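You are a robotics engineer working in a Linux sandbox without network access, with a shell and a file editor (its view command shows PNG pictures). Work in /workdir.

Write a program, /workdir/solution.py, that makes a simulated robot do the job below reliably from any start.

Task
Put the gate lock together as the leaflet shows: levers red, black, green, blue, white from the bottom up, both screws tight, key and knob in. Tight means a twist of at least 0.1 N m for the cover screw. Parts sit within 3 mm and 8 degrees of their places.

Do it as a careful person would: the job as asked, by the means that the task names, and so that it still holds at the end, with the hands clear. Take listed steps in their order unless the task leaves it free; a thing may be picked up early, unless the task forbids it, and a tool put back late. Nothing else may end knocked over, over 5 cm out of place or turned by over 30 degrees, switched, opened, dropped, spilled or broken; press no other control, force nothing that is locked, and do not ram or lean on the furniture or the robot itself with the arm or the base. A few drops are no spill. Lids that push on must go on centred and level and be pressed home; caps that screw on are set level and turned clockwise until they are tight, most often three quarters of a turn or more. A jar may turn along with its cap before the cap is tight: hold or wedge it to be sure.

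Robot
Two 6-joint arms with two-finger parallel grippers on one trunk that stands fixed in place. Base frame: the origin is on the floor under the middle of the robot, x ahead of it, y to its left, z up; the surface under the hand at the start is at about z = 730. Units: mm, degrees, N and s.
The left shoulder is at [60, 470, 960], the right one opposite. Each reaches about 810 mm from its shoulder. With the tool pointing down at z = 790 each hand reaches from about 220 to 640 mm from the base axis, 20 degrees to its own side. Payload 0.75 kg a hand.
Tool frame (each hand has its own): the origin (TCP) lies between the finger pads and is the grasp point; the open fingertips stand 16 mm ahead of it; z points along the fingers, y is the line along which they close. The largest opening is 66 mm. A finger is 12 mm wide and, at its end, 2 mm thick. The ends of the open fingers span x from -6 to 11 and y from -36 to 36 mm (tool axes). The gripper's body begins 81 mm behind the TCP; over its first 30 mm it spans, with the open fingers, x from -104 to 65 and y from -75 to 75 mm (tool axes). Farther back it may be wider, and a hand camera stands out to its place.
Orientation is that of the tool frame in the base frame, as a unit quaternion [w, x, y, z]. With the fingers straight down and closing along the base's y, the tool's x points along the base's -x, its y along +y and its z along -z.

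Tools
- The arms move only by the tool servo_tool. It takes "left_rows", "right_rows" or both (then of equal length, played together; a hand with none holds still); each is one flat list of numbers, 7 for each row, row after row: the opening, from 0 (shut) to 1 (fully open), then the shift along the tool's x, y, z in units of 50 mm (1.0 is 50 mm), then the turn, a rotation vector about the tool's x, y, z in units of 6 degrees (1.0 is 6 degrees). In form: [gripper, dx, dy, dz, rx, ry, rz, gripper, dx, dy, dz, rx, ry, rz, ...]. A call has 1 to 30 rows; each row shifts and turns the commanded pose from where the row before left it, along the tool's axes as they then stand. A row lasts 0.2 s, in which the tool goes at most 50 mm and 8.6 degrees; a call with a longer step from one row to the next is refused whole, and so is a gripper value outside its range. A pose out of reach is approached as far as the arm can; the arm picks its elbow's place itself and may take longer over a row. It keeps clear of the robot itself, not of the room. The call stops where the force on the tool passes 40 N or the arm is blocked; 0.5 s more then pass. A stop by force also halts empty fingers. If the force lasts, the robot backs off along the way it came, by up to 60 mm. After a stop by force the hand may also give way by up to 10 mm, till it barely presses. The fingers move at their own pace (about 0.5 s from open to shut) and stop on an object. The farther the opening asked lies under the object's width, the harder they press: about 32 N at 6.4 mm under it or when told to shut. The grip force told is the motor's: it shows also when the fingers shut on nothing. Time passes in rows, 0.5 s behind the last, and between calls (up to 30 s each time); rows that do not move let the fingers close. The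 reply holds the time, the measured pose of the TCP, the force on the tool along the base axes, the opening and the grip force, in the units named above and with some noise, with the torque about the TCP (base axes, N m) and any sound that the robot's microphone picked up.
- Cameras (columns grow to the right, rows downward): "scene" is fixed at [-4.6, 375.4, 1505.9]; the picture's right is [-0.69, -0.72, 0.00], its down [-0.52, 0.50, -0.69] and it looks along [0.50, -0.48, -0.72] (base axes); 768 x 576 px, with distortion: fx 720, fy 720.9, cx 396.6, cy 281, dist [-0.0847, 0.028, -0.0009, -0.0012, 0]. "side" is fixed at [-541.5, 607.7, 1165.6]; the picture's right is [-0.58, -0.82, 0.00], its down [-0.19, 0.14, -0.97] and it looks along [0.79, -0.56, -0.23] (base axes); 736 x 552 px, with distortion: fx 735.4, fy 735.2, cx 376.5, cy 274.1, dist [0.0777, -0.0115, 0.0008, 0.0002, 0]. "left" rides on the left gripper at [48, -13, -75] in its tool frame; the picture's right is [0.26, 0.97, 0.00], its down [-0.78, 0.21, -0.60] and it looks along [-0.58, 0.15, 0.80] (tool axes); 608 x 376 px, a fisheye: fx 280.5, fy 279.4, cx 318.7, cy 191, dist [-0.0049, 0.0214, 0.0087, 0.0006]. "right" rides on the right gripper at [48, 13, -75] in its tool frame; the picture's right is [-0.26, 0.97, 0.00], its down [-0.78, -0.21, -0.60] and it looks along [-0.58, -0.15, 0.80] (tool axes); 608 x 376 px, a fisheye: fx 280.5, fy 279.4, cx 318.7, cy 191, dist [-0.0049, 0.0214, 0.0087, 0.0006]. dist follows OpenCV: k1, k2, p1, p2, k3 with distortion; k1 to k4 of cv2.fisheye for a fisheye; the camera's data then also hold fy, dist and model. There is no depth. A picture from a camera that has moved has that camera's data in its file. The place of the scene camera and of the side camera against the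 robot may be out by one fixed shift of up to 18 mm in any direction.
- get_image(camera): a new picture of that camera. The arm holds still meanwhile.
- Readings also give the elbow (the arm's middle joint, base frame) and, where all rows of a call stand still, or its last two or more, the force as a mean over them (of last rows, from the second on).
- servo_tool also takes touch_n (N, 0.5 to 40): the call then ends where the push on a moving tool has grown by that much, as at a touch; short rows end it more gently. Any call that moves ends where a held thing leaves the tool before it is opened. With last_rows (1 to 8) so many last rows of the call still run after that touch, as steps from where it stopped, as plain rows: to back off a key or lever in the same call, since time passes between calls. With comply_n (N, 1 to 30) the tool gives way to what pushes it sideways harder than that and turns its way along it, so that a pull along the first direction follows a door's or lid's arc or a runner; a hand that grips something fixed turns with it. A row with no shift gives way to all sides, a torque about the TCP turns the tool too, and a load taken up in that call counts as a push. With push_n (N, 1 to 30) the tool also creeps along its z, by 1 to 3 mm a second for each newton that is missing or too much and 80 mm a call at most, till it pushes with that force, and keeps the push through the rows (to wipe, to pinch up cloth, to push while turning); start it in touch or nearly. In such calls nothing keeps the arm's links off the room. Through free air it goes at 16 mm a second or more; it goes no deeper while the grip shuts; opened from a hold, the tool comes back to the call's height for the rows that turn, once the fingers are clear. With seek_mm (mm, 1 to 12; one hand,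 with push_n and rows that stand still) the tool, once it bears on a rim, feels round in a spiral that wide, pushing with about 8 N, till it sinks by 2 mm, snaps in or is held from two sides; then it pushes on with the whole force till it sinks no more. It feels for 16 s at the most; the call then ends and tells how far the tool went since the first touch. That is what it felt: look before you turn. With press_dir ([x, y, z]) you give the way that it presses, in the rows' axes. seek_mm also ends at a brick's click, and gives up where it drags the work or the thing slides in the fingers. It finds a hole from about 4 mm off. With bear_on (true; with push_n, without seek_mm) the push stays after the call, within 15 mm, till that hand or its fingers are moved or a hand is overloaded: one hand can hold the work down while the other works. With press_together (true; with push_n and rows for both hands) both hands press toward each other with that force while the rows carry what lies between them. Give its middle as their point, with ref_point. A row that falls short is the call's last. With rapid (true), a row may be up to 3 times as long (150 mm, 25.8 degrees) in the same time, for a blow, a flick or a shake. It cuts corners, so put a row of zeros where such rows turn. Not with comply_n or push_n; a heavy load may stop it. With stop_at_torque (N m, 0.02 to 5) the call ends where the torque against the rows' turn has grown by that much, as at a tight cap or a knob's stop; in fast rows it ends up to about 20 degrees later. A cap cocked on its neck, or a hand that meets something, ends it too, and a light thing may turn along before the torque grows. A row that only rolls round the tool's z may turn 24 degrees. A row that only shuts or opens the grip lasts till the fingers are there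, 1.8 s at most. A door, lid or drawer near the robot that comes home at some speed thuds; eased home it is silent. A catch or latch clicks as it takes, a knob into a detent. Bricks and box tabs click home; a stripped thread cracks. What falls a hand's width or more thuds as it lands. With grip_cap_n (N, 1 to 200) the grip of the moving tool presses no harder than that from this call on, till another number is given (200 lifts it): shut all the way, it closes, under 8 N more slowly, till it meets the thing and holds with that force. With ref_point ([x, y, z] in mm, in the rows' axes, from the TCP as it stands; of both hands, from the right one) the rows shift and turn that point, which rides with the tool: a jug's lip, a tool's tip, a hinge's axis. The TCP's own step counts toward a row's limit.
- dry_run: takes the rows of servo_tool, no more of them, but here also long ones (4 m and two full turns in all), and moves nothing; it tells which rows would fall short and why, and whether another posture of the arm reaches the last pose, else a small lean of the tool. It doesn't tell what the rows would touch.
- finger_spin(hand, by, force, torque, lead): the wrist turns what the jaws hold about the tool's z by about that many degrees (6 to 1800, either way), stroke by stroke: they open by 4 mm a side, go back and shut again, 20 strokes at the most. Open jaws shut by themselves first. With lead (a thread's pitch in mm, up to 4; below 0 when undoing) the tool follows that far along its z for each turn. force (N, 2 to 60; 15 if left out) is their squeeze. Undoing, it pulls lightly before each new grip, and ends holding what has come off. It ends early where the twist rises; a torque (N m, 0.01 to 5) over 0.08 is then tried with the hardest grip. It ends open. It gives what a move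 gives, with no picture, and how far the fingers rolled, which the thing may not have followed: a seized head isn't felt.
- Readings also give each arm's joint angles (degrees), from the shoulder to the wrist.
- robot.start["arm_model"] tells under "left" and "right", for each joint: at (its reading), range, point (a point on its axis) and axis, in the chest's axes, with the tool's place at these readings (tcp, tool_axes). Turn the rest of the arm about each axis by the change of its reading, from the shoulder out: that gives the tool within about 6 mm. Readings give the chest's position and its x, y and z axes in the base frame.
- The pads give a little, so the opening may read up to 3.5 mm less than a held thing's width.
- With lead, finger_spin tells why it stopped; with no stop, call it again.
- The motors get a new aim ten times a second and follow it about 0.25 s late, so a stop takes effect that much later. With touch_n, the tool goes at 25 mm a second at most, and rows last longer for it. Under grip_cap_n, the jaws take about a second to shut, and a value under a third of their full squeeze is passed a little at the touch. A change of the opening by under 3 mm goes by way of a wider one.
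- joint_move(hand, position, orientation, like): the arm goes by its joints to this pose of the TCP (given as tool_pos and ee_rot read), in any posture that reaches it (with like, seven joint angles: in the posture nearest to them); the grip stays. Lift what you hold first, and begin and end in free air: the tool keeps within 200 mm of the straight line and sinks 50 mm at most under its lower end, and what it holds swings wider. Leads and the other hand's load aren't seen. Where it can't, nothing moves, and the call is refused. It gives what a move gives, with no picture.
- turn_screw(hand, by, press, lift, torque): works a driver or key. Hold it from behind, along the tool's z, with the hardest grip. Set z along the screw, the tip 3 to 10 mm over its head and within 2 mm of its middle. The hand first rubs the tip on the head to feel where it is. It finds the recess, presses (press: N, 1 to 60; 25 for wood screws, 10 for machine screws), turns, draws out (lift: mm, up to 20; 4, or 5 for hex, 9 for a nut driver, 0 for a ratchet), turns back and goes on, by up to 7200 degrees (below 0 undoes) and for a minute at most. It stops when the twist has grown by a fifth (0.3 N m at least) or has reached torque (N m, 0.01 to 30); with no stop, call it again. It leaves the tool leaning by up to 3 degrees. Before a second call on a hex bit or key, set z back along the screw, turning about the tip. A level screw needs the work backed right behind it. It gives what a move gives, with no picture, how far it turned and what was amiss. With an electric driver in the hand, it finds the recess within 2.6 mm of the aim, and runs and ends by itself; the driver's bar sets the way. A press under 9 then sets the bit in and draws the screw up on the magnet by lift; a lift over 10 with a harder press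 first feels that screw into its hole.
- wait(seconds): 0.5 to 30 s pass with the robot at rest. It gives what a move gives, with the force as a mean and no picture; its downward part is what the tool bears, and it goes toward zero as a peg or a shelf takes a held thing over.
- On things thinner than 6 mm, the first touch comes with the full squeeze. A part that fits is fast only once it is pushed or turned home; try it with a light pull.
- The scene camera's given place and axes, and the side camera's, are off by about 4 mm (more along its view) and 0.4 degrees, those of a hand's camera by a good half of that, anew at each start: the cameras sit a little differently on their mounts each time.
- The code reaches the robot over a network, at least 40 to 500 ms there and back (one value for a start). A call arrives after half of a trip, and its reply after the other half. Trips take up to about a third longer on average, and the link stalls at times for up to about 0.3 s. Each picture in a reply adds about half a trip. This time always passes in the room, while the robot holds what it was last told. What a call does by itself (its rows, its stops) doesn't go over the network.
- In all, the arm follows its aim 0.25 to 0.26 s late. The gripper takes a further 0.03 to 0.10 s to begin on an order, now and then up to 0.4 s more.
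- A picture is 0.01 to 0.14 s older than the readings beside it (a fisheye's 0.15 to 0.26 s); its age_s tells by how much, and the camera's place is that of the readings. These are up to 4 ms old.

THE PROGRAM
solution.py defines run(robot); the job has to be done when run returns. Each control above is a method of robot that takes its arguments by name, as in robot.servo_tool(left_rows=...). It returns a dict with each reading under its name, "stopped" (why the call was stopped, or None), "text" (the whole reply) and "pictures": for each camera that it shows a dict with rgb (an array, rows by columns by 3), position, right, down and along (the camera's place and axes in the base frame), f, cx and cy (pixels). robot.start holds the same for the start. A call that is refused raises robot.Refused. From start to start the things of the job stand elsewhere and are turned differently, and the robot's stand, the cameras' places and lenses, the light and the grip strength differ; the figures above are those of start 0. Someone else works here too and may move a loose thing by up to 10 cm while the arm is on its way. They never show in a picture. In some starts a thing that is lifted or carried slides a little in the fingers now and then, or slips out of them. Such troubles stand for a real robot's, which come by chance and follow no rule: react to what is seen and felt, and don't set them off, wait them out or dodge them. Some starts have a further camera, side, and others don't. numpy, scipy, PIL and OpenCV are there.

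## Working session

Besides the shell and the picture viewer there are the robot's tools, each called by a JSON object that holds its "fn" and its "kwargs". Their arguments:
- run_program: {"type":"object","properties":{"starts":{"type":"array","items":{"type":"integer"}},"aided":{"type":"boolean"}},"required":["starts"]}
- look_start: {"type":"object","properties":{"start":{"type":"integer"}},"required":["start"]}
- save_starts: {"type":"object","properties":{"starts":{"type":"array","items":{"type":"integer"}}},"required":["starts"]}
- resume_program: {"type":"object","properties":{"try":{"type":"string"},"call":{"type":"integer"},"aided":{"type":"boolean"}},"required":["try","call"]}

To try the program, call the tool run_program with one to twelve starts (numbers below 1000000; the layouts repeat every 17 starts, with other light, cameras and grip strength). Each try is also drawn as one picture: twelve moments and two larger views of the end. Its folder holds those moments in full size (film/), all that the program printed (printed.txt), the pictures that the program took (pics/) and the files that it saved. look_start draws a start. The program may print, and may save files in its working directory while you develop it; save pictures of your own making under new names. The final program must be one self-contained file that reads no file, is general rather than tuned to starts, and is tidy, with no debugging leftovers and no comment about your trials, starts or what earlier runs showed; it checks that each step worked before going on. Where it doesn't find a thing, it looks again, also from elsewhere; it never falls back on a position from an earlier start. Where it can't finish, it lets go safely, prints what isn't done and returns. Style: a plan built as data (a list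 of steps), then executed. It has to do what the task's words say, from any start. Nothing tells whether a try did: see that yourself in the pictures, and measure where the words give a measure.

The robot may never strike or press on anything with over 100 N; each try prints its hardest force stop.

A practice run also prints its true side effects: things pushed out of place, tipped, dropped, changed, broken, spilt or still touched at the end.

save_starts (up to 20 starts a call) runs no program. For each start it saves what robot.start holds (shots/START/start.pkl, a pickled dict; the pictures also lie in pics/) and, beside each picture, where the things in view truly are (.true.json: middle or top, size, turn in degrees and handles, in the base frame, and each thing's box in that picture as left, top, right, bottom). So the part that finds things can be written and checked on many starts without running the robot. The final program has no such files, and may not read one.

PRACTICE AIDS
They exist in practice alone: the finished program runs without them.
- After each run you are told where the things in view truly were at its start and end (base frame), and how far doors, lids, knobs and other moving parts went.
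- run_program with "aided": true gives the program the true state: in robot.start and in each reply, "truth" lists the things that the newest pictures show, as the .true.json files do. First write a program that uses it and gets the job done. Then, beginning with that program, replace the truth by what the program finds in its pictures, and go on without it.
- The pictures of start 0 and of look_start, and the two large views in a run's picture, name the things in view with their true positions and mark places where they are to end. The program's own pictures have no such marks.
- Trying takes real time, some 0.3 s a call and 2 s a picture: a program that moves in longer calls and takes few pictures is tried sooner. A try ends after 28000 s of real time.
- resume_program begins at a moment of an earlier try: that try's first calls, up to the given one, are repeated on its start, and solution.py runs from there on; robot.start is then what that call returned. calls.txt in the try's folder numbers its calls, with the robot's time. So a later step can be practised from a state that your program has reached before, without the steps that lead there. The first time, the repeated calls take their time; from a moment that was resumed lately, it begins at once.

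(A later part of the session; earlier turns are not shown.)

```bash
cd /workdir; cat src/60_parts.py src/80_skills.py
```

```text
# ---------------------------------------------------------------- parts and how to hold them

ANY_TURN = tuple(range(0, 360, 15))
LEANS = (-20, -10, 0, 7, 14, 21, 28, 35, 42, 49, 56)
STEEP_LEANS = (21, 35, 45, 54, 63)
CROSS_LEANS = (82, 100, 118)     # from above on a part that has fallen over


@dataclass(eq=False)
class Grasp:
    pose: np.ndarray    # of the tool, in the part's axes
    width: float
    cost: float = 0
    leeway: float = 0   # how much of the usual margins may be given up


def grasps(point, width, azimuths=(0, 180), leans=LEANS, depth=0, floor=0.0, best=5, cost=0):
    """Fingertips at a depth past a point of the part; at azimuth 0 they close along y and lean toward x."""
    x, y, z = point
    return [Grasp(shift(x, y, max(z, floor + 5 * abs(math.sin(math.radians(lean))))) @ turn("z", azimuth)
                  @ turn("y", -lean) @ DOWN @ shift(z=depth) @ inv(FINGERTIP), width,
                  cost + (abs(lean - best) / 25) ** 3)
            for azimuth in azimuths for lean in leans]


@dataclass(eq=False)
class Thing:
    name: str
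    shape: Shape
    grasps: list = field(default_factory=list)
    turns: tuple = (0,)             # turns about its z that leave it the same
    rests: tuple = (frame(),)       # how it may stand on the table or on its stand
    wobble: tuple = 0               # how far from such a rest it may be
    nearly_round: bool = False      # its turn shows only from close by
    plainness: float = 1.0          # how well its edges show, against those of other things
    loose: bool = True              # it may be carried, and so it may fall
    mass: float = 0.0
    centre: tuple = (0, 0, 0)       # of its mass
    stand: object = None            # the thing that it may stick in
    holder: object = None           # the arm or the thing that carries it
    local: np.ndarray = None        # its pose on the holder, else in the base frame
    landmark: Landmark = None
    lost_at: np.ndarray = None      # its pose when it was lost
    misses: list = field(default_factory=list)      # the poses where a close look didn't bear it out
    home: np.ndarray = None         # where it was found
    turned: float = 0               # how far it was screwed in
    fitted: list = field(default_factory=list)      # the parts that were seated in it

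    @property
    def pose(self):
        """None while it isn't known."""
        if self.holder is None:
            return self.local
        carrier = self.holder.pose
        return None if carrier is None else carrier @ self.local

    def put(self, pose, holder=None):
        self.holder = holder
        self.local = pose if holder is None else inv(holder.pose) @ pose

    def lose(self):
        if self.pose is not None:
            self.lost_at = self.pose
        self.holder = self.local = self.landmark = None

    def pieces(self, pose):
        """The corners and the kind of each of its pieces, and of those of the parts in it."""
        return ([(apply(pose, rings.reshape(-1, 3)), kind) for rings, kind in self.shape.pieces]
                + [piece for part in self.fitted for piece in part.pieces(pose @ part.local)])

    def carries(self, other):
        return other is self or isinstance(other.holder, Thing) and self.carries(other.holder)

    def distance(self, a, b):
        return np.linalg.norm((apply(a, self.shape.middle) - apply(b, self.shape.middle))[:2])

    def ruled_out(self, pose):
        return sum(self.distance(pose, miss) < 10 and pose[:3, 2] @ miss[:3, 2] > 0.85 for miss in self.misses) > 1

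    def alike(self, a, b):
        """Whether two poses differ by less than a fit can make up for."""
        points = self.shape.corners
        return any(np.abs(apply(a, points) - apply(b @ turn("z", degrees), points)).max() < 8 + self.shape.radius / 8
                   for degrees in self.turns)

    def payload(self, in_hand):
        return self.mass, apply(in_hand, self.centre)


DRIVER_BY_NECK = [Grasp(turn("x", roll) @ grasp.pose, grasp.width, grasp.cost) for roll in range(0, 360, 30)
                  for grasp in grasps((-16, 0, 0), 24.8, leans=(-20, 0, 20), depth=12, floor=-5, best=0)]
DRIVER_FROM_BEHIND = [Grasp(shift(-68) @ turn("x", roll) @ turn("y", 90), 32) for roll in range(0, 360, 30)]
LEVERS = {"red": (5.9, -2), "black": (1.4, -7), "green": (4.4, -4), "blue": (2.8, -8), "white": (7.3, -3)}


def lock_parts():
    """Everything that is looked for, the most striking first."""
    wall_grasps = [grasp for x in (-40, -20, 20, 40) for y in (-58, 58)
                   for grasp in grasps((x, y, 19), 4, leans=LEANS[:7])]
    lever_grasps = (grasps((12, 0, -1), 30, floor=-0.8)
                    + grasps((9.5, -3, 0), 41.1, (90, 270), LEANS[:-3], floor=-0.8, cost=2))
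    driver_grasps = [Grasp(turn("x", roll) @ grasp.pose, 32, grasp.cost + 12 * (roll > 0)) for roll in range(0, 360, 30)
                     for grasp in grasps((-66, 0, 0), 32, leans=range(-35, 36, 7), depth=12, best=0)]
    # The costly grasps are for parts that lie on their sides.
    bolt_grasps = grasps((27.5, 0, 17), 25) + grasps((49.8, 0, 13), 55.2, (90, 270), STEEP_LEANS, best=45, cost=12)
    latch_grasps = grasps((37, 0, 17), 17.5) + grasps((-68.2, -8, 8), 7.9, (90, 270), STEEP_LEANS, best=45, cost=20)
    screw_grasps = (grasps((0, 0, 21.5), 11, (0,), depth=6, best=10)
                    + grasps((0, 0, 22), 11, (0,), STEEP_LEANS + CROSS_LEANS, depth=2, best=54, cost=12))
    key_grasps = (grasps((0, 0, 68), 5.8, (90, 270), depth=-9, best=15) + grasps((0, 0, 68), 35.7, depth=4, cost=3)
                  + grasps((0, 0, 68), 35.7, leans=STEEP_LEANS + CROSS_LEANS, depth=0.5, best=54, cost=12))
    knob_grasps = (grasps((0, 0, 57), 46, range(0, 90, 15), depth=5, best=28)
                   + grasps((0, 0, 57), 46, range(0, 90, 30), (70, 88), depth=5, best=54, cost=12))
    follower_grasps = (grasps((0, 0, 19), 20.4, ANY_TURN)
                       + grasps((0, 0, 22), 20.4, ANY_TURN, (63, *CROSS_LEANS), depth=4, best=54, cost=18))
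    on_stand, block = (shift(z=14), frame()), Thing("key block", KEY_BLOCK, turns=(0, 180), loose=False)
    return [
        Thing("case", CASE, wall_grasps, loose=False),
        *(Thing(colour + " lever", lever(colour, *form), lever_grasps, rests=on_stand, mass=0.05, centre=(25, 0, 2))
          for colour, form in LEVERS.items()),
        Thing("cover", COVER, grasps((-18, 32, 4.5), 32, (210, 30), LEANS[:7], floor=3.4), rests=on_stand,
              wobble=(0, 0, 4, 4, 4, 0), mass=0.45),
        Thing("bolt", BOLT, bolt_grasps, mass=0.33, centre=(35, 0, 10)),
        Thing("latch", LATCH, latch_grasps, mass=0.2, centre=(17, 0, 9)),
        Thing("knob", KNOB, knob_grasps, (0, 90, 180, 270), wobble=(0, 0, 4, 3, 3, 0), nearly_round=True, mass=0.3,
              centre=(0, 0, 55)),
        Thing("screwdriver", DRIVER, driver_grasps, rests=(DRIVER_REST,), wobble=(0, 0, 1, 0, 1, 0), plainness=0.7,
              mass=0.1, centre=(-30, 0, 0)),
        block,
        Thing("key", KEY, key_grasps, rests=(), wobble=(0, 0, 1, 2, 2, 0), mass=0.05, centre=(0, 0, 40), stand=block),
        Thing("follower", FOLLOWER, follower_grasps, nearly_round=True, mass=0.06, centre=(0, 0, 12)),
        Thing("ring", RING, grasps((0, 0, 4), 18.4, (0,), floor=1.5), ANY_TURN, centre=(0, 0, 4)),
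        *(Thing(name, SCREW, screw_grasps, ANY_TURN, plainness=0.6, centre=(0, 0, 15))
          for name in ("first screw", "second screw"))]


@functools.cache
def hand_points(width):
    """Points on the fingers and the gripper's body, for clearances."""
    tip, root = finger_pieces(1)[0][0][::-1]
    outline = [np.r_[ring, (ring + np.roll(ring, 1, 0))[1::2] / 2] for ring in (tip, root)]
    finger = np.concatenate([outline[0] + (outline[1] - outline[0]) * d / 73
                             for d in (0, 3, 6, 9, 12, 16, 20, 25, 31, 38, 48, 60, 73)]) + (0, width / 2, 0)
    rail = itertools.product((-24, 24), range(-75, 76, 15), (-78,))
    cameras = [(x, y, z) for x, z in ((40, -80), (55, -73), (66, -85), (-45, -88), (-75, -108), (-112, -98))
               for y in (-26, -13, 0, 13, 26)]
    wrist = itertools.product((-30, 30), (-30, 0, 30), (-110, -140, -170, -200))
    return np.r_[finger, finger * (1, -1, 1), [*rail, *cameras, *wrist]]


# ---------------------------------------------------------------- skills

PARKING = {"left": shift(330, 440, 930) @ DOWN, "right": shift(330, -500, 930) @ DOWN}
# Places (x, y), headings and leans from which the hands' cameras cover the table.
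OVERVIEWS = {
    "left": [(400, 100, 0, 15), (450, 160, 30, 15), (550, 220, 30, 0), (350, 330, 0, 15)],
    "right": [(300, -20, 0, 15), (500, -200, 0, 15), (500, -260, 60, 15), (500, -440, 60, 15), (300, -560, 90, 15)]}


class Hands:
    """Looking, picking and placing, each checked."""

    def __init__(self, robot):
        self.robot = robot
        self.arms = {hand: Arm(robot, hand) for hand in SHOULDERS}
        self.scene = Scene(list(self.arms.values()))
        self.planner = Planner(self.scene)
        self.driver_home = self.driver_hold = None

    @staticmethod
    def check(stopped):
        if stopped:
            raise Setback(stopped)

    def other(self, arm):
        return next(other for other in self.scene.arms if other is not arm)

    def park(self, arm):
        if np.linalg.norm(arm.offset_to(PARKING[arm.hand])) > 60:
            self.check(arm.follow(self.planner.route(arm, PARKING[arm.hand])))

    def travel(self, arm, goal):
        self.park(self.other(arm))
        self.check(arm.follow(self.planner.route(arm, goal), rest=1))

    def approach(self, glide, goal, heights):
        """Come down through free air in steps, each making up for what the one before left."""
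        for height in heights:
            self.check(glide.arm.line(glide.above(goal, height)))

    def lower(self, arm, goal, patience=2):
        """Feel down to the goal in steps so short that a stop takes a few newtons. Returns the height that is left."""
        left, stalls = -arm.offset_to(goal)[2], 0
        while left > 1 and stalls < patience:
            height = max(left - 4.5 - stalls, -0.3 - 2 * stalls)
            self.check(arm.line(raised(goal, height), free=False))
            before, left = left, -arm.offset_to(goal)[2]
            stalls = stalls + 1 if before - left < 1.8 else 0
        return left

    def grope(self, arm, goal, left, radius):
        """Slide a part that is held up round a circle under a light push. Returns whether it sank."""
        ring = [shift(x, y, left - 3) @ goal for x, y in np.r_[[(0, 0)], circle(0, 0, radius, 8), [(radius, 0)]]]
        self.check(arm.line(*ring, raised(goal, left - 3), free=False))
        return left + arm.offset_to(goal)[2] > 1.5

    def feel_in(self, arm, goal, enough):
        """Lower a part into its seat, feeling for the way wherever it is held up. Returns the height that is left."""
        left, radii = self.lower(arm, goal, 1), [1.2, 2.0, 2.8]
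        while left > enough and radii:
            if self.grope(arm, goal, left, radii[0]):
                goal = shift(*-0.7 * arm.offset_to(goal)[:2]) @ goal
            else:
                radii.pop(0)
            left = self.lower(arm, goal, 1)
        return self.lower(arm, goal) if left <= enough else left

    def lift(self, arm, height):
        goal = raised(arm.pose, height)
        self.check(arm.line(raised(arm.pose, 4), goal, pace=20, rest=1, free=arm.held is None))
        if arm.offset_to(goal)[2] > 6:
            self.check(arm.line(goal, pace=20, rest=1))

    # Looking

    def view(self, arm, pose):
        if arm.held is None:
            arm.opening = OPENING
        self.travel(arm, pose)
        return arm.look()

    def overview(self, arm):
        return [self.view(arm, shift(x, y, 960) @ turn("z", yaw) @ turn("y", lean) @ DOWN)
                for x, y, yaw, lean in OVERVIEWS[arm.hand]]

    def views_of(self, point):
        """Pictures of a place, taken one by one by the nearest free hand."""
        arm = min(self.scene.arms, key=lambda arm: (arm.held is not None, reach(arm.hand, point)))
        return (self.view(arm, pose) for pose in self.planner.viewpoints(arm, point))

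    def locate(self, name):
        """A thing, looked for if need be: around where it was, then all over the table, then again from elsewhere."""
        thing, pictures = self.scene.things[name], []
        if thing.pose is not None:
            return thing
        if thing.stand:
            thing.stand.lose()
            self.locate(thing.stand.name)
        if thing.lost_at is not None:
            pictures += self.views_of(apply(thing.lost_at, thing.shape.middle))
            if pictures and self.scene.find(thing, pictures, lambda pose: thing.distance(pose, thing.lost_at) < 170,
                                            thing.loose):
                return thing
        pictures += [picture for arm in self.scene.arms if arm.held is None for picture in self.overview(arm)]
        if self.scene.find(thing, pictures, fallen=thing.loose and thing.lost_at is not None):
            return thing
        for x, y in itertools.product((340, 600), (250, -50, -350)):
            pictures = pictures[-12:] + list(self.views_of(np.array([x, y, TABLE])))
            if self.scene.find(thing, pictures):
                return thing
        thing.misses.clear()
        raise Setback(f"the {name} is nowhere to be seen")

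    def expect(self, thing, picture, *slack):
        if not self.scene.see(thing, picture, *slack):
            thing.lose()
            raise Setback(f"the {thing.name} isn't where it was")

    def look_at_held(self, arm, swing=15):
        """A part that has swung in the fingers by more than so many degrees calls for a new plan."""
        thing, before, picture = arm.held, arm.held.local, arm.look()
        if not self.scene.see_held(thing, picture):
            raise Setback(f"the {thing.name} doesn't show between the fingers")
        if np.linalg.norm(untwist(inv(before) @ thing.local)[3:]) > swing:
            raise Setback(f"the {thing.name} has swung in the fingers")
        return picture

    # Picking and placing

    def reach_for(self, thing, move):
        """Bring the open fingers around a part."""
        arm, grasp = move.arm, move.grasp
        thing.put(move.start, thing.holder)
        arm.opening = min(grasp.width + (RELEASE if thing.holder else 10), OPENING)
        goal = thing.pose @ grasp.pose
        glide = Glide(arm, goal, way=UP - goal[2, 1] * goal[:3, 1])
        self.travel(arm, glide.above(goal, HOVER))
        picture = arm.look()
        thing.misses.append(thing.pose)
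        self.expect(thing, picture, np.hypot((3, 3, 0.7, 0.4, 0.4, 3), np.divide(thing.wobble, 2)))
        thing.misses.pop()
        goal = thing.pose @ grasp.pose
        if thing.nearly_round:
            self.scene.see_turn(thing, picture)
            move.grasp = Grasp(inv(thing.pose) @ goal, grasp.width)
        self.approach(glide, goal, [20])
        if thing.shape.radius < 20:
            before = thing.pose
            self.expect(thing, arm.look(), (1.5, 1.5, 0.7, 0.3, 0.3, 1))
            goal = shift(*(thing.pose - before)[:3, 3]) @ goal
        self.approach(glide, goal, (12, 5))
        if self.lower(arm, goal) > 3:
            self.lift(arm, HOVER)
            raise Setback(f"something holds the fingers off the {thing.name}")

    def take_hold(self, thing, move):
        self.reach_for(thing, move)
        arm, grasp = move.arm, move.grasp
        arm.grip(0)
        if not grips(arm, grasp.width):
            arm.grip(grasp.width + RELEASE)
            self.lift(arm, HOVER)
            thing.misses.append(thing.pose)
            thing.lose()
            raise Setback(f"the fingers missed the {thing.name}")
        thing.holder, thing.local = arm, squared_up(inv(arm.pose) @ thing.pose, grasp)
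        thing.landmark = None
        arm.hold(thing, grasp.width)

    def drag(self, arm, step):
        """Slide what the hand holds over the table."""
        goal = shift(*step) @ arm.pose
        self.check(arm.line(goal, pace=5, rest=1, free=False))

    def slide(self, thing, step):
        """Draw a thing over the table by a grasp that faces the way it goes. Returns whether there is one."""
        pull = unit(step) @ thing.pose[:3, :3]
        moves = [Move(arm, grasp, pose, None, cost - 30 * unit(grasp.pose[:2, 3]) @ pull[:2], True)
                 for (arm, grasp), (cost, pose) in self.planner.holds(thing, thing.pose).items()]
        if not moves:
            return False
        move, start = min(moves, key=lambda move: move.cost), thing.pose
        self.take_hold(thing, move)
        self.drag(move.arm, step)
        self.let_go(move.arm, level(thing.pose, TABLE) @ inv(level(start, TABLE)) @ start)
        self.expect(thing, move.arm.look(), np.hypot((4, 4, 0.6, 0.3, 0.3, 6), thing.wobble))
        return True

    def pick(self, thing, move):
        """A part that is too heavy to lift so far out is first drawn nearer."""
        arm = move.arm
        self.take_hold(thing, move)
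        if arm.load(arm.pose, arm.lag.payload) > LIFTING_LIMIT:
            self.drag(arm, self.planner.slide(thing, lambda step: 500 * max(
                LIFTING_LIMIT - 0.03, arm.load(shift(*step) @ arm.pose, arm.lag.payload)), 100))
        self.lift(arm, 45)
        picture = self.look_at_held(arm, 180)
        if thing.nearly_round:
            self.scene.see_turn(thing, picture, 45)

    def let_go(self, arm, pose, holder=None):
        arm.grip(arm.held_width + (RELEASE if holder and holder.name == "case" else 2 * RELEASE))
        arm.held.put(pose, holder)
        arm.hold(None)
        self.lift(arm, HOVER)

    def put_down(self, thing, move):
        """Set a part on the table, to take it up anew."""
        arm = move.arm
        glide = Glide(arm, move.goal @ inv(thing.local), thing.local)
        self.travel(arm, glide.above(move.goal @ inv(thing.local), 25))
        self.look_at_held(arm)
        goal = move.goal @ inv(thing.local)
        self.approach(glide, goal, (13, 6))
        if self.lower(arm, goal) > 5:
            raise Setback(f"something lies where the {thing.name} was to be set down")
        self.let_go(arm, shift(*(thing.pose - move.goal)[:2, 3]) @ move.goal)
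        thing.home = thing.pose

    def fetch(self, name, goal):
        """Get a part into a hand that can bring it to the goal, by way of the table if need be."""
        for _ in range(6):
            thing = self.locate(name)
            move = self.planner.next_move(thing, goal)
            if move is None:
                self.make_room(thing)
            elif thing.holder is not move.arm:
                self.pick(thing, move)
            elif move.final:
                return move
            else:
                self.put_down(thing, move)
        raise Setback(f"no grasp brings the {name} to its place")

    def make_room(self, thing):
        if self.planner.first_holds(thing):
            raise Setback(f"the hands can't get at the {thing.name}'s place")
        other = self.planner.blocker(thing)
        move = other and self.planner.move_aside(other, thing.pose)
        if move:
            self.pick(other, move)
            self.put_down(other, move)
        elif not (other and self.slide(other, self.planner.step_away(other, thing))):
            thing.lose()
            raise Setback(f"the hands can't get at the {thing.name}")

    # The screwdriver

    def take_driver(self, driver):
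        """Pick the screwdriver up near its butt."""
        holds = self.planner.holds(driver, driver.pose, itertools.product([self.planner.driver_arm()], driver.grasps))
        move = self.planner.join(holds, holds)
        if move is None:
            raise Setback("the hands can't get at the screwdriver")
        self.take_hold(driver, move)
        if self.driver_home is None:
            self.driver_home, self.driver_hold = driver.pose, move.arm.pose
        self.lift(move.arm, 45)

    def hand_over(self, thing, choices):
        """Give a held thing to the other hand, which takes it by one of the grasps."""
        giver, taker = thing.holder, self.other(thing.holder)
        pose, grasp = self.planner.meeting(thing, taker, choices)
        taker.opening = grasp.width + 20
        self.travel(giver, pose @ inv(thing.local))
        self.look_at_held(giver, 180)
        self.check(taker.follow(self.planner.route(taker, thing.pose @ grasp.pose @ shift(z=-BACK_OFF)), rest=1))
        dbg('  meet', giver.q, taker.q, untwist(grasp.pose))
        own = thing.local
        for back in (35, 8, 0):
            if not self.scene.see_offered(thing, taker.look()):
                break
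            self.check(taker.line(thing.pose @ grasp.pose @ shift(z=-back), pace=15, rest=1))
            dbg('  near', back, untwist(inv(thing.pose @ grasp.pose) @ taker.pose))
        else:
            taker.grip(0)
        if grips(taker, grasp.width):
            thing.put(taker.pose @ squared_up(inv(taker.pose) @ thing.pose, grasp), taker)
            taker.hold(thing, grasp.width)
        else:
            thing.local = own
        free = giver if thing.holder is taker else taker
        free.grip(free.width + 20)
        free.hold(None)
        self.check(free.line(free.pose @ shift(z=-BACK_OFF), pace=20))
        if free is taker:
            raise Setback(f"the other hand didn't get the {thing.name}")

    def raise_driver(self):
        """Get the screwdriver into a hand, along the tool's z. The other hand holds it while the grip is changed."""
        driver, arm = self.locate("screwdriver"), self.planner.driver_arm()
        if driver.holder is None:
            self.take_driver(driver)
        for _ in range(5):
            self.look_at_held(driver.holder, 180)
            ends = apply(driver.local, [DRIVER_TIP, (-66, 0, 0)])
            dbg('  tip', driver.holder.hand, ends)
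            if driver.holder is arm and np.abs(ends[:, :2]).max() < 10:
                return driver
            self.hand_over(driver, DRIVER_BY_NECK if driver.holder is arm else DRIVER_FROM_BEHIND)
        raise Setback("the screwdriver won't stand straight in the hand")

    def lay_driver(self, driver):
        """Set the screwdriver's tip where it lay and lower the handle, which turns in the fingers."""
        arm, tool = driver.holder, self.driver_hold
        spot, tip = apply(self.driver_home, DRIVER_TIP), apply(driver.local, DRIVER_TIP)
        lying = PADS + unit(apply(inv(tool), spot) - PADS) * np.linalg.norm(tip - PADS)
        path = [shift(*spot) @ pose for pose in self.planner.swing(tool, lying)[::-1]]
        self.travel(arm, raised(path[0], 25))
        self.check(arm.line(raised(path[0], 8)))
        height = self.lower(arm, raised(path[0], -8), 1) - 8
        self.check(arm.line(*(raised(pose, height - 3) for pose in path[:-1]), raised(path[-1], 5), pace=15, rest=1,
                            free=False))
        self.lower(arm, path[-1])
        self.let_go(arm, self.driver_home)
        if not self.scene.see(driver, arm.look(), (8, 8, 1, 0.3, 1, 4)):
            driver.lose()

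    def recover(self):
        """After a setback: note a part that has slipped out, and come clear of the work."""
        for arm in self.scene.arms:
            arm.send([], rest=1)
            if arm.held is not None and arm.width < max(arm.held_width / 3, 1.5):
                back = arm.offset_to(arm.came_from)
                arm.held.put(shift(*back * 60 / max(120, np.linalg.norm(back))) @ arm.held.pose)
                arm.held.lose()
                arm.hold(None)
            if arm.held is None and arm.opening < arm.width - 2:
                arm.grip(arm.width + RELEASE)
            if arm.pose[2, 3] < TABLE + 110:
                arm.line(raised(arm.pose, HOVER), pace=20, rest=1)


def grips(arm, width):
    return max(width - 4.5, 1.5) < arm.width < width + 2


def squared_up(local, grasp):
    """A part's pose in the hand once the closing fingers have centred it."""
    x, _, z, _, swing, _ = untwist(inv(FINGERTIP) @ local @ grasp.pose @ FINGERTIP)
    return FINGERTIP @ twist(np.array([x, 0, z, 0, swing, 0])) @ inv(grasp.pose @ FINGERTIP)
```

```bash
cd /workdir; cat src/90_plan.py
```

```text
# ---------------------------------------------------------------- the steps

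@dataclass
class Survey:
    """Look over the table, calibrate the cameras and the arms, and find the things."""

    def __str__(self):
        return "find the parts"

    def run(self, hands):
        pictures = [arm.first_picture for arm in hands.scene.arms]
        for arm in hands.scene.arms:
            pictures += hands.overview(arm)
            own = [picture for picture in pictures if picture.arm is arm]
            seat_camera(arm, own)
            for picture in own:
                picture.update()
            arm.table_colour = table_colour(own)
        hands.scene.find_all(pictures)


@dataclass
class Insert:
    """Set a part into its seat, given in the axes of the case or the cover."""
    part: str
    base: str
    seat: np.ndarray
    entry: float                # how far above the seat it first meets what guides it
    drop: float = 0.0           # how far above the seat it is let go
    loose: float = 2.2          # how far it may stop short of that
    square: float = 0.0         # how far above the seat it meets a square hole
    slant: float = 0.0          # how far along x it keeps off for each mm of height, to pass another part

    def __str__(self):
        return f"put the {self.part} in"

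    def run(self, hands):
        base, thing = hands.locate(self.base), hands.scene.things[self.part]
        before = base.pose
        move = hands.fetch(self.part, raised(before @ self.seat, self.drop))
        arm, seat = move.arm, inv(before) @ raised(move.goal, -self.drop)

        def hand_at(height):
            """The hand's pose when the part is so far above its seat."""
            return base.pose @ raised(seat, height) @ inv(thing.local)

        glide = Glide(arm, hand_at(self.entry), thing.local, UP + self.slant * base.pose[:3, 0])
        self.arrive(hands, glide, base, hand_at)
        for _ in range(4):
            self.line_up(hands, glide, base, functools.partial(hand_at, self.entry - 2))
            if self.push_home(hands, arm, hand_at(self.drop)):
                break
            hands.lift(arm, arm.offset_to(hand_at(self.entry + 19))[2])
        else:
            raise Setback(f"the {self.part} won't go in")
        self.adjust(hands, glide, base, functools.partial(hand_at, self.drop))
        hands.let_go(arm, base.pose @ seat, base)
        self.confirm(hands, arm, base, thing, seat)
        base.fitted.append(thing)

    def aim(self, hands, arm, base):
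        hands.expect(base, hands.look_at_held(arm))

    def arrive(self, hands, glide, base, hand_at):
        hands.travel(glide.arm, glide.above(hand_at(self.entry), 26))
        self.aim(hands, glide.arm, base)

    def line_up(self, hands, glide, base, goal):
        """Glide down to where the part just enters."""
        hands.approach(glide, goal(), [15])
        self.aim(hands, glide.arm, base)
        hands.approach(glide, goal(), (10, 5))
        if np.linalg.norm(glide.offset(glide.above(goal(), 5))[:2]) > 1:
            hands.approach(glide, goal(), (15, 10, 5))
        hands.check(glide.arm.line(goal(), free=False))

    def push_home(self, hands, arm, goal):
        left = hands.feel_in(arm, goal, self.loose)
        for degrees in (9, -9, 18, -18, 27, -27) if self.square else ():
            if abs(left - self.square) > 3:
                break
            turned = swung(goal, (goal @ arm.held.local)[:3, 3], degrees)
            hands.check(arm.line(raised(arm.pose, 3), raised(turned, left + 3), free=False))
            left = hands.lower(arm, turned)
            if left < self.loose:
                hands.check(arm.line(raised(goal, left), free=False))
        return left < self.loose

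    def adjust(self, hands, glide, base, goal):
        """Nothing is left to do where the seat guides the part."""

    def in_place(self, off):
        return np.linalg.norm(off[:3]) < 3 and np.linalg.norm(off[3:]) < 8

    def confirm(self, hands, arm, base, thing, seat):
        """Look at the part from where the hand is and, unless it is seen to sit right, from elsewhere."""
        seen = False
        for picture in itertools.chain([arm.look()], hands.views_of(thing.pose[:3, 3])):
            if hands.scene.see(base, picture) and hands.scene.see_seated(thing, picture, seat):
                seen, off = True, untwist(inv(seat) @ thing.local)
                off[5] *= len(thing.turns) == 1
                if self.in_place(off):
                    return
        if seen:
            raise Setback(f"the {self.part} isn't in its place")


@dataclass
class Lay(Insert):
    """Set in a part that nothing guides along x. If it comes to lie off, it is slid along by its nose."""
    nose: tuple = ()
    exact: float = 0.0          # how far off it may be let go

    def run(self, hands):
        base, thing = hands.locate(self.base), hands.scene.things[self.part]
        off = untwist(inv(self.seat) @ thing.local) if thing.holder is base else None
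        if off is None or not self.in_place(off * (0, 1, 1, 1, 1, 1)):
            return super().run(hands)
        choices = itertools.product(hands.scene.arms, grasps(self.nose, thing.grasps[0].width))
        holds = hands.planner.holds(thing, thing.pose, choices)
        move = hands.planner.join(holds, holds)
        if move is None:
            raise Setback(f"the hands can't get at the {self.part}")
        hands.take_hold(thing, move)
        hands.drag(move.arm, -off[0] * base.pose[:3, 0])
        hands.let_go(move.arm, base.pose @ self.seat, base)
        self.confirm(hands, move.arm, base, thing, self.seat)
        base.fitted.append(thing)

    def adjust(self, hands, glide, base, goal):
        for _ in range(5):
            self.aim(hands, glide.arm, base)
            if abs(glide.offset(goal()) @ base.pose[:3, 0]) < self.exact:
                return
            for height in (11, 7, 3.5, 0):
                hands.check(glide.arm.line(glide.above(goal(), height), free=False))

    def in_place(self, off):
        return super().in_place(off) and abs(off[0]) < 2 * self.exact


@dataclass
class Close(Insert):
    """Set the cover on. It hides the case, which is therefore measured from beside it."""

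    def aim(self, hands, arm, base):
        hands.scene.see(base, hands.look_at_held(arm), (0.7, 0.7, 0.3, 0.15, 0.15, 0.2), 200)

    def arrive(self, hands, glide, base, hand_at):
        hands.travel(glide.arm, hands.planner.peek(glide.arm, hand_at(self.entry + 30), base))
        hands.expect(base, hands.look_at_held(glide.arm))
        hands.travel(glide.arm, glide.above(hand_at(self.entry), 24))

    def confirm(self, hands, arm, case, cover, seat):
        """From now on the cover is what is seen of the lock."""
        hands.expect(cover, arm.look(), (1, 1, 1.5, 1.5, 1.5, 1))
        if np.abs(untwist(inv(seat) @ cover.local)[2:5]).max() > 2.2:
            raise Setback("the cover doesn't lie flat")
        cover.put(cover.pose)
        case.holder, case.local, case.landmark = cover, inv(seat), None
        cover.rests, cover.wobble, cover.loose = (seat,), 0, False
        cover.landmark = Landmark(level(cover.pose, TABLE + seat[2, 3]))


@dataclass
class DrawNear:
    """Slide the case a little toward a shoulder, so that a hand can stand upright over each screw."""
    holes: tuple
    limit: float = 100

    def __str__(self):
        return "draw the case nearer"

    def run(self, hands):
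        case, cover, _ = map(hands.locate, ("case", "cover", "screwdriver"))
        carrier = min(SHOULDERS, key=lambda hand: reach(hand, cover.pose[:3, 3]))

        hand = hands.planner.driver_arm().hand

        def cost(step):
            holes = apply(case.pose, [(x, y, 0) for x, y in self.holes]) + step
            return (max(560, *(reach(hand, hole) for hole in holes))
                    + max(550, reach(carrier, apply(case.pose, (-18, 32, 0)) + step)))

        step = hands.planner.slide(case, cost, self.limit)
        if cost(np.zeros(3)) - cost(step) > 8 and hands.slide(case, step):
            case.landmark = Landmark(level(case.pose, TABLE))


@dataclass
class RunDown:
    """Turn a screw down to its seat with the fingertips."""
    part: str
    hole: tuple
    THREAD, STROKE, OPEN = 2160, 315, 21

    def __str__(self):
        return f"run the {self.part} down"

    def run(self, hands):
        cover, screw = hands.locate("cover"), hands.scene.things[self.part]
        arm, axes = hands.planner.stance(hands.scene.arms, apply(cover.pose, (*self.hole, 0)), 20)

        def pinch():
            """The fingertips just above the cover, with the screw on the wrist's axis."""
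            height = max(5.5 - screw.turned / 360, 2.4)
            return shift(*apply(cover.pose, (*self.hole, height))) @ axes @ turn("z", -self.STROKE / 2) @ shift(z=-16)

        arm.opening, misses = self.OPEN, 0
        hands.travel(arm, raised(pinch(), 25))
        while screw.turned < self.THREAD and misses < 2:
            hands.expect(cover, arm.look())
            hands.approach(Glide(arm, pinch()), pinch(), (14, 9, 4.5))
            hands.lower(arm, pinch(), 1)
            arm.grip(0)
            if grips(arm, 11):
                before = arm.q[5]
                arm.roll(self.STROKE)
                screw.turned += max(arm.q[5] - before, self.STROKE / 3)
            else:
                misses += 1
            arm.grip(self.OPEN)
            hands.check(arm.line(raised(arm.pose, 18)))
            screw.local = shift(*self.hole, -10.4 - min(screw.turned, self.THREAD) / 360)
            if screw.turned < self.THREAD:
                hands.check(arm.roll(arm.joints(pinch())[5] - arm.q[5]))
        hands.lift(arm, 25)
        if screw.turned < 0.6 * self.THREAD:
            raise Setback(f"the fingers miss the {self.part}")


@dataclass
class Tighten:
    """Tighten a screw with the screwdriver. The other hand's camera guides the tip into the recess."""
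    part: str
    PRESS, TIGHT, LAST = 8, 0.3, 130      # the push, the twist, and how far the wrist rolls before the small steps

    def __str__(self):
        return f"tighten the {self.part}"

    def run(self, hands):
        cover, screw = hands.locate("cover"), hands.scene.things[self.part]
        for _ in range(4):
            arm = hands.raise_driver().holder
            self.aim(hands, arm, cover, screw)
            tight = self.stroke(hands, arm)
            hands.lift(arm, 25)
            if tight:
                return
        raise Setback(f"the {self.part} doesn't come tight")

    def aim(self, hands, arm, cover, screw):
        """Bring the tip into the recess, with the wrist so rolled that the two cameras look at right angles."""
        driver, watcher, head = arm.held, hands.other(arm), apply(screw.pose, SCREW_HEAD)
        view, back = hands.planner.side_view(watcher, screw)
        sight, axes = unit((view[:3, 3] - head) * (1, 1, 0)), hands.planner.stance([arm], head, 170)[1]
        axes = next(rolled for rolled in (axes @ turn("z", roll) for roll in range(-160, 30, 10))
                    if abs(apply(rolled, unit(arm.mount[:3, 3] * (1, 1, 0))) @ sight) < 0.4)

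        def over_head():
            return shift(*apply(screw.pose, SCREW_HEAD)) @ axes @ shift(*-apply(driver.local, DRIVER_TIP))

        glide = Glide(arm, over_head(), driver.local @ shift(*DRIVER_TIP))
        hands.travel(arm, glide.above(over_head(), 20))
        picture = hands.look_at_held(arm)
        hands.expect(cover, picture)
        watcher.opening = OPENING
        hands.check(watcher.follow(hands.planner.route(watcher, back)))
        try:
            hands.check(watcher.line(view, rest=1))
            goal, bias = over_head(), np.zeros(3)
            for tolerance in np.linspace(1, 2.2, 8):
                miss = hands.scene.see_tip(driver, screw, picture, watcher.look())
                dbg('  miss', miss, -glide.offset(over_head()), bias)
                if miss is not None:
                    goal = shift(*-miss - glide.offset(over_head())) @ over_head()
                    if np.linalg.norm(miss[:2]) < tolerance and miss[2] < 9:
                        start, end = (arm.joints(glide.above(goal, height)) for height in (miss[2], -1.5))
                        return hands.check(arm.send([arm.aim + end - start]))
                hands.approach(glide, shift(*bias) @ goal, (17, 12, 8, 4))
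                picture = arm.look()
                bias += 0.6 * glide.offset(goal) * (1, 1, 0)
            raise Setback(f"the tip doesn't come over the {self.part}")
        finally:
            watcher.line(back)

    def stroke(self, hands, arm):
        """Press and roll the wrist. Where the twist rises, go on in small steps. Returns whether it stays high."""
        hands.check(arm.play([np.zeros(6)] * 4, push_n=self.PRESS))
        tight, tip = False, apply(arm.held.local, DRIVER_TIP)
        recess = apply(arm.pose, tip)
        while not tight and arm.q[5] < self.LAST - 10:
            if not arm.roll(self.LAST - arm.q[5], 12, push_n=self.PRESS, stop_at_torque=0.15):
                break
            for _ in range(7):
                hands.check(arm.roll(5, 2.5, 2, push_n=self.PRESS))
                dbg('  more', arm.q[5], arm.twist, arm.force)
                if tight := arm.twist > self.TIGHT:
                    break
        hands.check(arm.roll(-2))
        self.straighten(hands, arm, recess, tip[1])
        return tight

    def straighten(self, hands, arm, recess, aside):
        """The hand sags at a stop and the handle turns in the fingers; the hand goes back over the tip."""
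        for _ in range(6):
            step = apply(inv(arm.pose), recess)[:2] - (0, aside)
            dbg('  straighten', step)
            if np.linalg.norm(step) < 3:
                break
            hands.check(arm.play([np.r_[step, 0, 0, 0, 0] / 150] * 3, push_n=self.PRESS))
        arm.guess_aim()


@dataclass
class PutBack:
    """Lay the screwdriver where it was."""

    def __str__(self):
        return "put the screwdriver back"

    def run(self, hands):
        home = hands.driver_home
        for _ in range(3):
            driver = hands.locate("screwdriver")
            if driver.holder is None and (home is None or driver.distance(driver.pose, home) < 30
                                          and angle(driver.pose[:3, 0], home[:3, 0]) < 18):
                return
            hands.lay_driver(hands.raise_driver())
        raise Setback("the screwdriver doesn't come to lie where it was")


@dataclass
class Withdraw:
    """Put down what is still held, and take the hands away."""

    def __str__(self):
        return "take the hands clear"

    def run(self, hands):
        if hands.scene.things["screwdriver"].holder:
            PutBack().run(hands)
        for arm in hands.scene.arms:
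            move = arm.held and hands.planner.move_aside(arm.held)
            if move:
                hands.put_down(arm.held, move)
        for arm in hands.scene.arms:
            hands.park(arm)


# ---------------------------------------------------------------- the plan

SCREW_HOLES = {"first screw": (-68, 43), "second screw": (66, -43)}

PLAN = [
    Survey(),
    Lay("bolt", "case", shift(30.1, -2, 4), 33, nose=(69, 0, 14), exact=0.7),
    Insert("ring", "case", shift(2, -36, 4), 23, drop=10, loose=8),
    *(Insert(colour + " lever", "case", shift(-40, -2, 8 + 4 * k) @ turn("z", 1), 29 - 4 * k, drop=1.5)
      for k, colour in enumerate(LEVERS)),
    Lay("latch", "case", shift(28.3, 44.8, 4), 25, drop=9, nose=(65, 0, 5), exact=0.65),
    Insert("follower", "case", shift(-18, 32, 4), 4.5, slant=0.2),
    DrawNear(tuple(SCREW_HOLES.values())),
    Close("cover", "case", shift(0, 0, 29.4), 8, loose=3.8),
    *(Insert(name, "cover", shift(*hole, -10.4), 13, drop=2.5) for name, hole in SCREW_HOLES.items()),
    *(RunDown(name, hole) for name, hole in SCREW_HOLES.items()),
    *(Tighten(name) for name in SCREW_HOLES),
    PutBack(),
    Insert("key", "cover", shift(2, -36, -16), 19),
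    Insert("knob", "cover", shift(-18, 32, -18), 31, loose=6, square=18),
]
ATTEMPTS = 8


def carry_out(step, hands):
    for _ in range(ATTEMPTS):
        try:
            step.run(hands)
            return True
        except (Setback, hands.robot.Refused) as setback:
            print(f"{step}: {setback}")
            hands.recover()
    return False


def run(robot):
    hands = Hands(robot)
    for number, step in enumerate(PLAN):
        if not carry_out(step, hands):
            print("Not done:", "; ".join(map(str, PLAN[number:])))
            break
    carry_out(Withdraw(), hands)
```

```bash
cd /workdir; cat dev/harness.py dev/x0.py build.py dev/t11.py
```

```text
import pickle, sys, types, time, os, io, traceback
np.set_printoptions(precision=2,suppress=True,linewidth=200)
LOG=[]; STATE={'calls':0}
_m=types.ModuleType('solmod'); sys.modules['solmod']=_m
for _k,_v in list(globals().items()):
    if isinstance(_v,type) and _v.__module__==__name__:
        _v.__module__='solmod'; setattr(_m,_k,_v)
DBG=open('dbg.txt','w'); PICS=open('fitpics.bin','wb')
def dbg(*a): print(*a,file=DBG,flush=True)
T0=time.time(); LIMIT=40
class Timeout(BaseException): pass
class Proxy:
    def __init__(s,r): s.r=r; s.start=r.start; s.Refused=r.Refused; s.truth={}; s.note(r.start); s.t=r.start.get('time',0)
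    def note(s,r):
        t=r.get('truth')
        if t is None: return
        s.last=t['things'] if isinstance(t,dict) else t
        for x in s.last:
            k=x['name']
            if k=='cover screw': k=next(n for n in ('cover screw','cover screw2','x') if n=='x' or n not in s.truth or np.linalg.norm(np.array(s.truth[n]['centre'])-x['centre'])<5)
            o=s.truth.get(k)
            if o and k!='x' and np.linalg.norm(np.array(o['centre'])-x['centre'])>4 and k not in STATE.get('own',k): dbg('  MOVED',k,o['centre'],x['centre'],o['yaw'],x['yaw'])
            s.truth[k]=x
    def __getattr__(s,n):
        def f(**k):
            if time.time()-T0>60*LIMIT or os.path.exists('/workdir/STOP'): raise Timeout()
            r=getattr(s.r,n)(**k); STATE['calls']+=1; s.t=r.get('time',s.t)
            if n=='get_image': s.note(r)
            if n not in('get_image','servo_tool') or r.get('stopped') or 'sound' in r.get('text',''):
                dbg('  !!',n,STATE['calls'],r.get('stopped'),[l for l in r.get('text','').split('\n') if not l.startswith(('left_','right_','chest','time'))])
            return r
        return f
def shape_name(sh):
    for k,v in globals().items():
        if v is sh: return k
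    return next((t.name for t in HANDS.scene.things.values() if t.shape is sh),'?')
def packed(p):
    if not hasattr(p,'jpg'):
        b=cv2.imencode('.png',p.rgb)[1].tobytes(); p.jpg=(PICS.tell(),len(b)); PICS.write(b); PICS.flush()
    return p.jpg
_search=Guess.search
def search(self,pictures,*a,**k):
    if 'keep' in k: return _search(self,pictures,*a,**k)
    f=_search(self,pictures,*a,**k)
    if len(pictures)==1 and STATE.get('log'):
        p=pictures[0]; n=shape_name(self.shape)
        LOG.append(dict(call=STATE['calls'],name=n,rgb=packed(p),pose=p.pose,tool=p.tool,width=p.width,hand=p.arm.hand,guess=self.pose,pivot=self.pivot,sigma=self.sigma,solids=[(shape_name(a),b) for a,b in self.solids],fit=f.pose,score=f.score))
        dbg(f'   #{len(LOG)-1} c{STATE["calls"]} {n} {f.score:.2f}/{f.support:.0f}',untwist(inv(self.pivot)@f.pose@inv(self.pose)@self.pivot))
    return f
Guess.search=search
def wrap(cls,name,after):
    g=getattr(cls,name)
    def f(self,*a,**k):
        r=g(self,*a,**k); after(self,r,*a,**k); return r
    setattr(cls,name,f)
wrap(Hands,'lower',lambda s,r,arm,goal,*a,**k:dbg('  lower',-arm.offset_to(goal),arm.force))
wrap(Hands,'grope',lambda s,r,arm,goal,left,rad:dbg('  grope',rad,r,round(left,1),-arm.offset_to(goal),arm.force))
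wrap(Hands,'approach',lambda s,r,g,goal,hs:dbg('  approach',hs[-1],-g.offset(goal)-hs[-1]*g.way,untwist(inv(g.above(goal,hs[-1]))@g.arm.pose)[3:]))
wrap(Insert,'line_up',lambda s,r,h,g,b,goal:dbg('  lineup',-g.offset(goal()),g.arm.force,g.arm.q.round()))
wrap(Insert,'aim',lambda s,r,h,arm,b:dbg('  aim',untwist(inv(s.seat)@inv(b.pose)@arm.held.pose)))
wrap(Lay,'adjust',lambda s,r,h,g,b,goal:dbg('  adjusted',-g.offset(goal())@b.pose[:3,:3]))
wrap(Hands,'reach_for',lambda s,r,t,m:dbg('  reach',-m.arm.offset_to(t.pose@m.grasp.pose)))
wrap(Planner,'next_move',lambda s,m,t,g:dbg('  move',m and f'{m.arm.hand} lean {angle(m.grasp.pose[:3,2],-UP):.0f} w {m.grasp.width:.0f} cost {m.cost:.1f} {m.final} {m.start[:3,3]} {m.goal[:3,3]}'))
wrap(Arm,'grip',lambda s,r,o,**k:dbg('  grip',s.hand,round(o,1),'->',s.width,s.reply[s.hand+'_finger_force']))
def checkpoint(k):
    sc=HANDS.scene
    def ref(x): return x and (x.hand if isinstance(x,Arm) else x.name)
    st=dict(calls=STATE['calls'],arms={h:{a:v for a,v in vars(x).items() if a not in('robot','held','first_picture')}|{'reply':None} for h,x in HANDS.arms.items()},
        things={n:(ref(t.holder),{a:getattr(t,a) for a in('local','landmark','lost_at','home','turned','misses','rests','wobble','loose')}) for n,t in sc.things.items()},
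        sight=[(a.hand,*r) for a,*r in sc.calibration.sightings],cov=sc.calibration.covariance,lying=HANDS.driver_hold,dhome=HANDS.driver_home,extra={a:v for a,v in vars(sc).items() if a not in('arms','things','calibration','pictures')})
    import gzip; pickle.dump(st,gzip.open(f'ck{k}.pkl','wb',1))
def restore(path):
    import gzip; st=pickle.load(gzip.open(path,'rb')); sc=HANDS.scene; STATE['calls']=st['calls']; HANDS.driver_hold=st.get('lying'); HANDS.driver_home=st.get('dhome')
    for h,d in st['arms'].items(): vars(HANDS.arms[h]).update(d)
    for n,(holder,d) in st['things'].items():
        t=sc.things[n]; vars(t).update(d); t.holder=holder and (HANDS.arms.get(holder) or sc.things[holder])
        if holder in('case','cover') and n!='case': sc.things[holder].fitted.append(t)
        if holder in HANDS.arms: HANDS.arms[holder].held=t
    sc.calibration.sightings=[(HANDS.arms[h],*r) for h,*r in st['sight']]; sc.calibration.covariance=st['cov']; vars(sc).update(st['extra'])
def truth_poses(T):
    out={}
    M={'lock case':('case',(0,0)),'dead bolt':('bolt',(0,0)),'bevelled latch':('latch',(0,-6)),'brass ward ring':('ring',(0,0)),
       'brass follower':('follower',(-2.7,0)),'lock cover plate':('cover',(0,0)),'gate key':('key',(0,0)),'brass door knob':('knob',(0,0)),
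       'screwdriver':('screwdriver',(0,0)),'cover screw':('first screw',(0,0)),'cover screw2':('second screw',(0,0))}
    for c in LEVERS: M[c+'-marked lock lever']=(c+' lever',(27.5,-LEVERS[c][0]/2))
    for k,(n,o) in M.items():
        if k in T:
            t=T[k]; z=t['foot_top_z'][0] if n!='cover' else t['centre'][2]-7
            out[n]=shift(*t['centre'][:2],z)@turn('z',t['yaw'])@shift(-o[0],-o[1])
    return out
def begin(robot,resume=None):
    global HANDS,ROBOT
    ROBOT=Proxy(robot)
    if resume: ROBOT.start=pickle.load(open(os.path.dirname(resume)+'/start.pkl','rb'))
    pickle.dump(ROBOT.start,open('start.pkl','wb'))
    HANDS=Hands(ROBOT)
    if resume: restore(resume)
    return HANDS
def finish():
    pickle.dump(LOG,open('fits.pkl','wb')); import resource; print('cpu',round(time.process_time()),'MB',resource.getrusage(resource.RUSAGE_SELF).ru_maxrss//1000)
CALLS=[]
_send=Arm.send
def send(self,aims,rest=0,**o):
    a0,q0,t0=self.aim.copy(),self.q.copy(),self.robot.t
    r=_send(self,aims,rest,**o)
    CALLS.append(dict(call=STATE['calls'],hand=self.hand,aim0=a0,q0=q0,aims=np.array(aims),rest=rest,q=self.q.copy(),t0=t0,t=self.robot.t,force=self.force,held=self.held and self.held.name,stopped=r,pose=self.pose,tag=STATE.get('tag'),lagstate=self.lag.state.copy(),direction=self.direction.copy(),torque=self.reply[self.hand+'_wrist_torque']))
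    return r
Arm.send=send
_finish=finish
def finish(): pickle.dump(CALLS,open('calls.pkl','wb')); _finish()

wrap(Arm,'roll',lambda s,r,d,*a,**k:d>50 and dbg('  roll',d,(r or '')[:60],round(s.twist,3),round(s.q[5]),s.width,s.force,'before',[(x['centre'],x['yaw']) for x in ROBOT.last if x['name'] in('cover screw',) and x['centre'][2]>745]))
wrap(Scene,'see_seated',lambda s,r,t,p,seat:dbg('  seated',t.name,r,untwist(inv(seat)@t.local)))
wrap(Hands,'drag',lambda s,r,arm,step:dbg('  drag',step,arm.pose[:3,3],arm.force))
wrap(Scene,'best_of',lambda s,r,t,*a:STATE.get('log') and dbg('  best',t.name,round(r[0],2),r[1] is not None and untwist(r[1])))
wrap(Scene,'find',lambda s,r,t,*a:STATE.get('log') and dbg('  find',t.name,r,r and untwist(t.pose)))
wrap(Scene,'see_turn',lambda s,r,t,p,*a:dbg('  turn',round(heading(t.pose))))
def true_seat(step):
    '''true pose of the part against its seat, if the newest picture shows both'''
    name=getattr(step,'part',None); now={}
    for x in getattr(ROBOT,'last',[]): now.setdefault(x['name'],x)
    T=truth_poses(ROBOT.truth)
    if name is None or 'case' not in T: return ''
    if 'screw' in name: return [np.round([*apply(inv(T['case']),x['centre']),x['yaw']],1) for x in ROBOT.last if x['name']=='cover screw' and x['centre'][2]>745]
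    if name not in T: return '?'
    return untwist(inv(T['case']@(shift(z=29.4) if step.base=='cover' else frame())@step.seat)@T[name])[[0,1,2,5]].round(1)
TRUE={'bolt':'dead bolt','latch':'bevelled latch','ring':'brass ward ring','follower':'brass follower','cover':'lock cover plate','key':'gate key','knob':'brass door knob'}
RESUME=None; STEPS=None; FAILS=1; VARIANT=0
def main(robot):
    H=begin(robot,RESUME); fails=0
    for k in STEPS or range(len(PLAN)):
        st=PLAN[k]; checkpoint(k); dbg('STEP',k,st,'call',STATE['calls'],'t',H.robot.t,'wall',round(time.time()-T0)); part=getattr(st,'part','')
        STATE['own']=(TRUE.get(part),part.replace(' lever','-marked lock lever'))
        STATE['log']=k>0; c=STATE['calls']
        try: ok=carry_out(st,H)
        except Exception: ok=False; print(traceback.format_exc()[-600:])
        r=true_seat(st); dbg('  TRUE',k,part,r)
        if not ok:
            print('FAILED',k,'from call',c); fails+=1
            if fails>=FAILS or k in(0,11): break
            carry_out(Withdraw(),H)
    checkpoint(99); print('end',STATE['calls'],H.robot.t)
    carry_out(Withdraw(),H)
_recover=Hands.recover
def recover(s): dbg('  SETBACK',STATE['calls'],sys.exc_info()[1]); _recover(s)
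Hands.recover=recover

def run(robot):
    try: main(robot)
    except Setback as e: print('setback',e)
    except Timeout: print('TIMEOUT',STATE['calls'])
    except Exception: print(traceback.format_exc())
    finish()

import sys,glob
src=''.join(open(f).read() for f in sorted(glob.glob('/workdir/src/*.py')))
open('/workdir/dev/lock.py','w').write(src)
if sys.argv[1:]==['final']: open('/workdir/solution.py','w').write(src)
elif sys.argv[1:]:
    extra=open('/workdir/dev/harness.py').read()+open(sys.argv[1]).read()+'\n'+'\n'.join(sys.argv[2:])+'\n'
    open('/workdir/solution.py','w').write(src+'\n\n'+extra)
from t1 import *
m=load_ck('063_start103',13); sc=m.HANDS.scene; pl=m.Planner(sc); cover=sc.things['cover']; case=sc.things['case']
def show(mv): return mv and f'{mv.arm.hand[0]}{m.angle(mv.grasp.pose[:3,2],-m.UP):.0f}{"F" if mv.final else ("u" if mv.goal[2,2]>.9 else "l")}/{mv.cost:.0f}'
for name,att,goal in (('second screw',m.turn('y',82),cover.pose@m.shift(66,-43,-8)),('key',m.turn('y',90),cover.pose@m.shift(2,-36,-16)),('knob',m.turn('y',70.2),cover.pose@m.shift(-18,32,-18)),('follower',m.turn('y',90)@m.turn('z',50),m.shift(400,-400,734)@m.turn('z',-90))):
  t=sc.things[name]
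  for xy in ((255,17),(450,60),(600,100)):
    out=[]; t0=time.process_time()
    for yaw in (228,288,348,48,108,168):
        a=m.turn('z',yaw)@att@m.shift(*-t.shape.middle); p=m.shift(*xy,730-m.apply(a,t.shape.corners)[:,2].min())@a
        t.put(p); out.append(show(pl.next_move(t,goal)))
    print(name,xy,out,round(time.process_time()-t0),flush=True)
  t.put(None)
```

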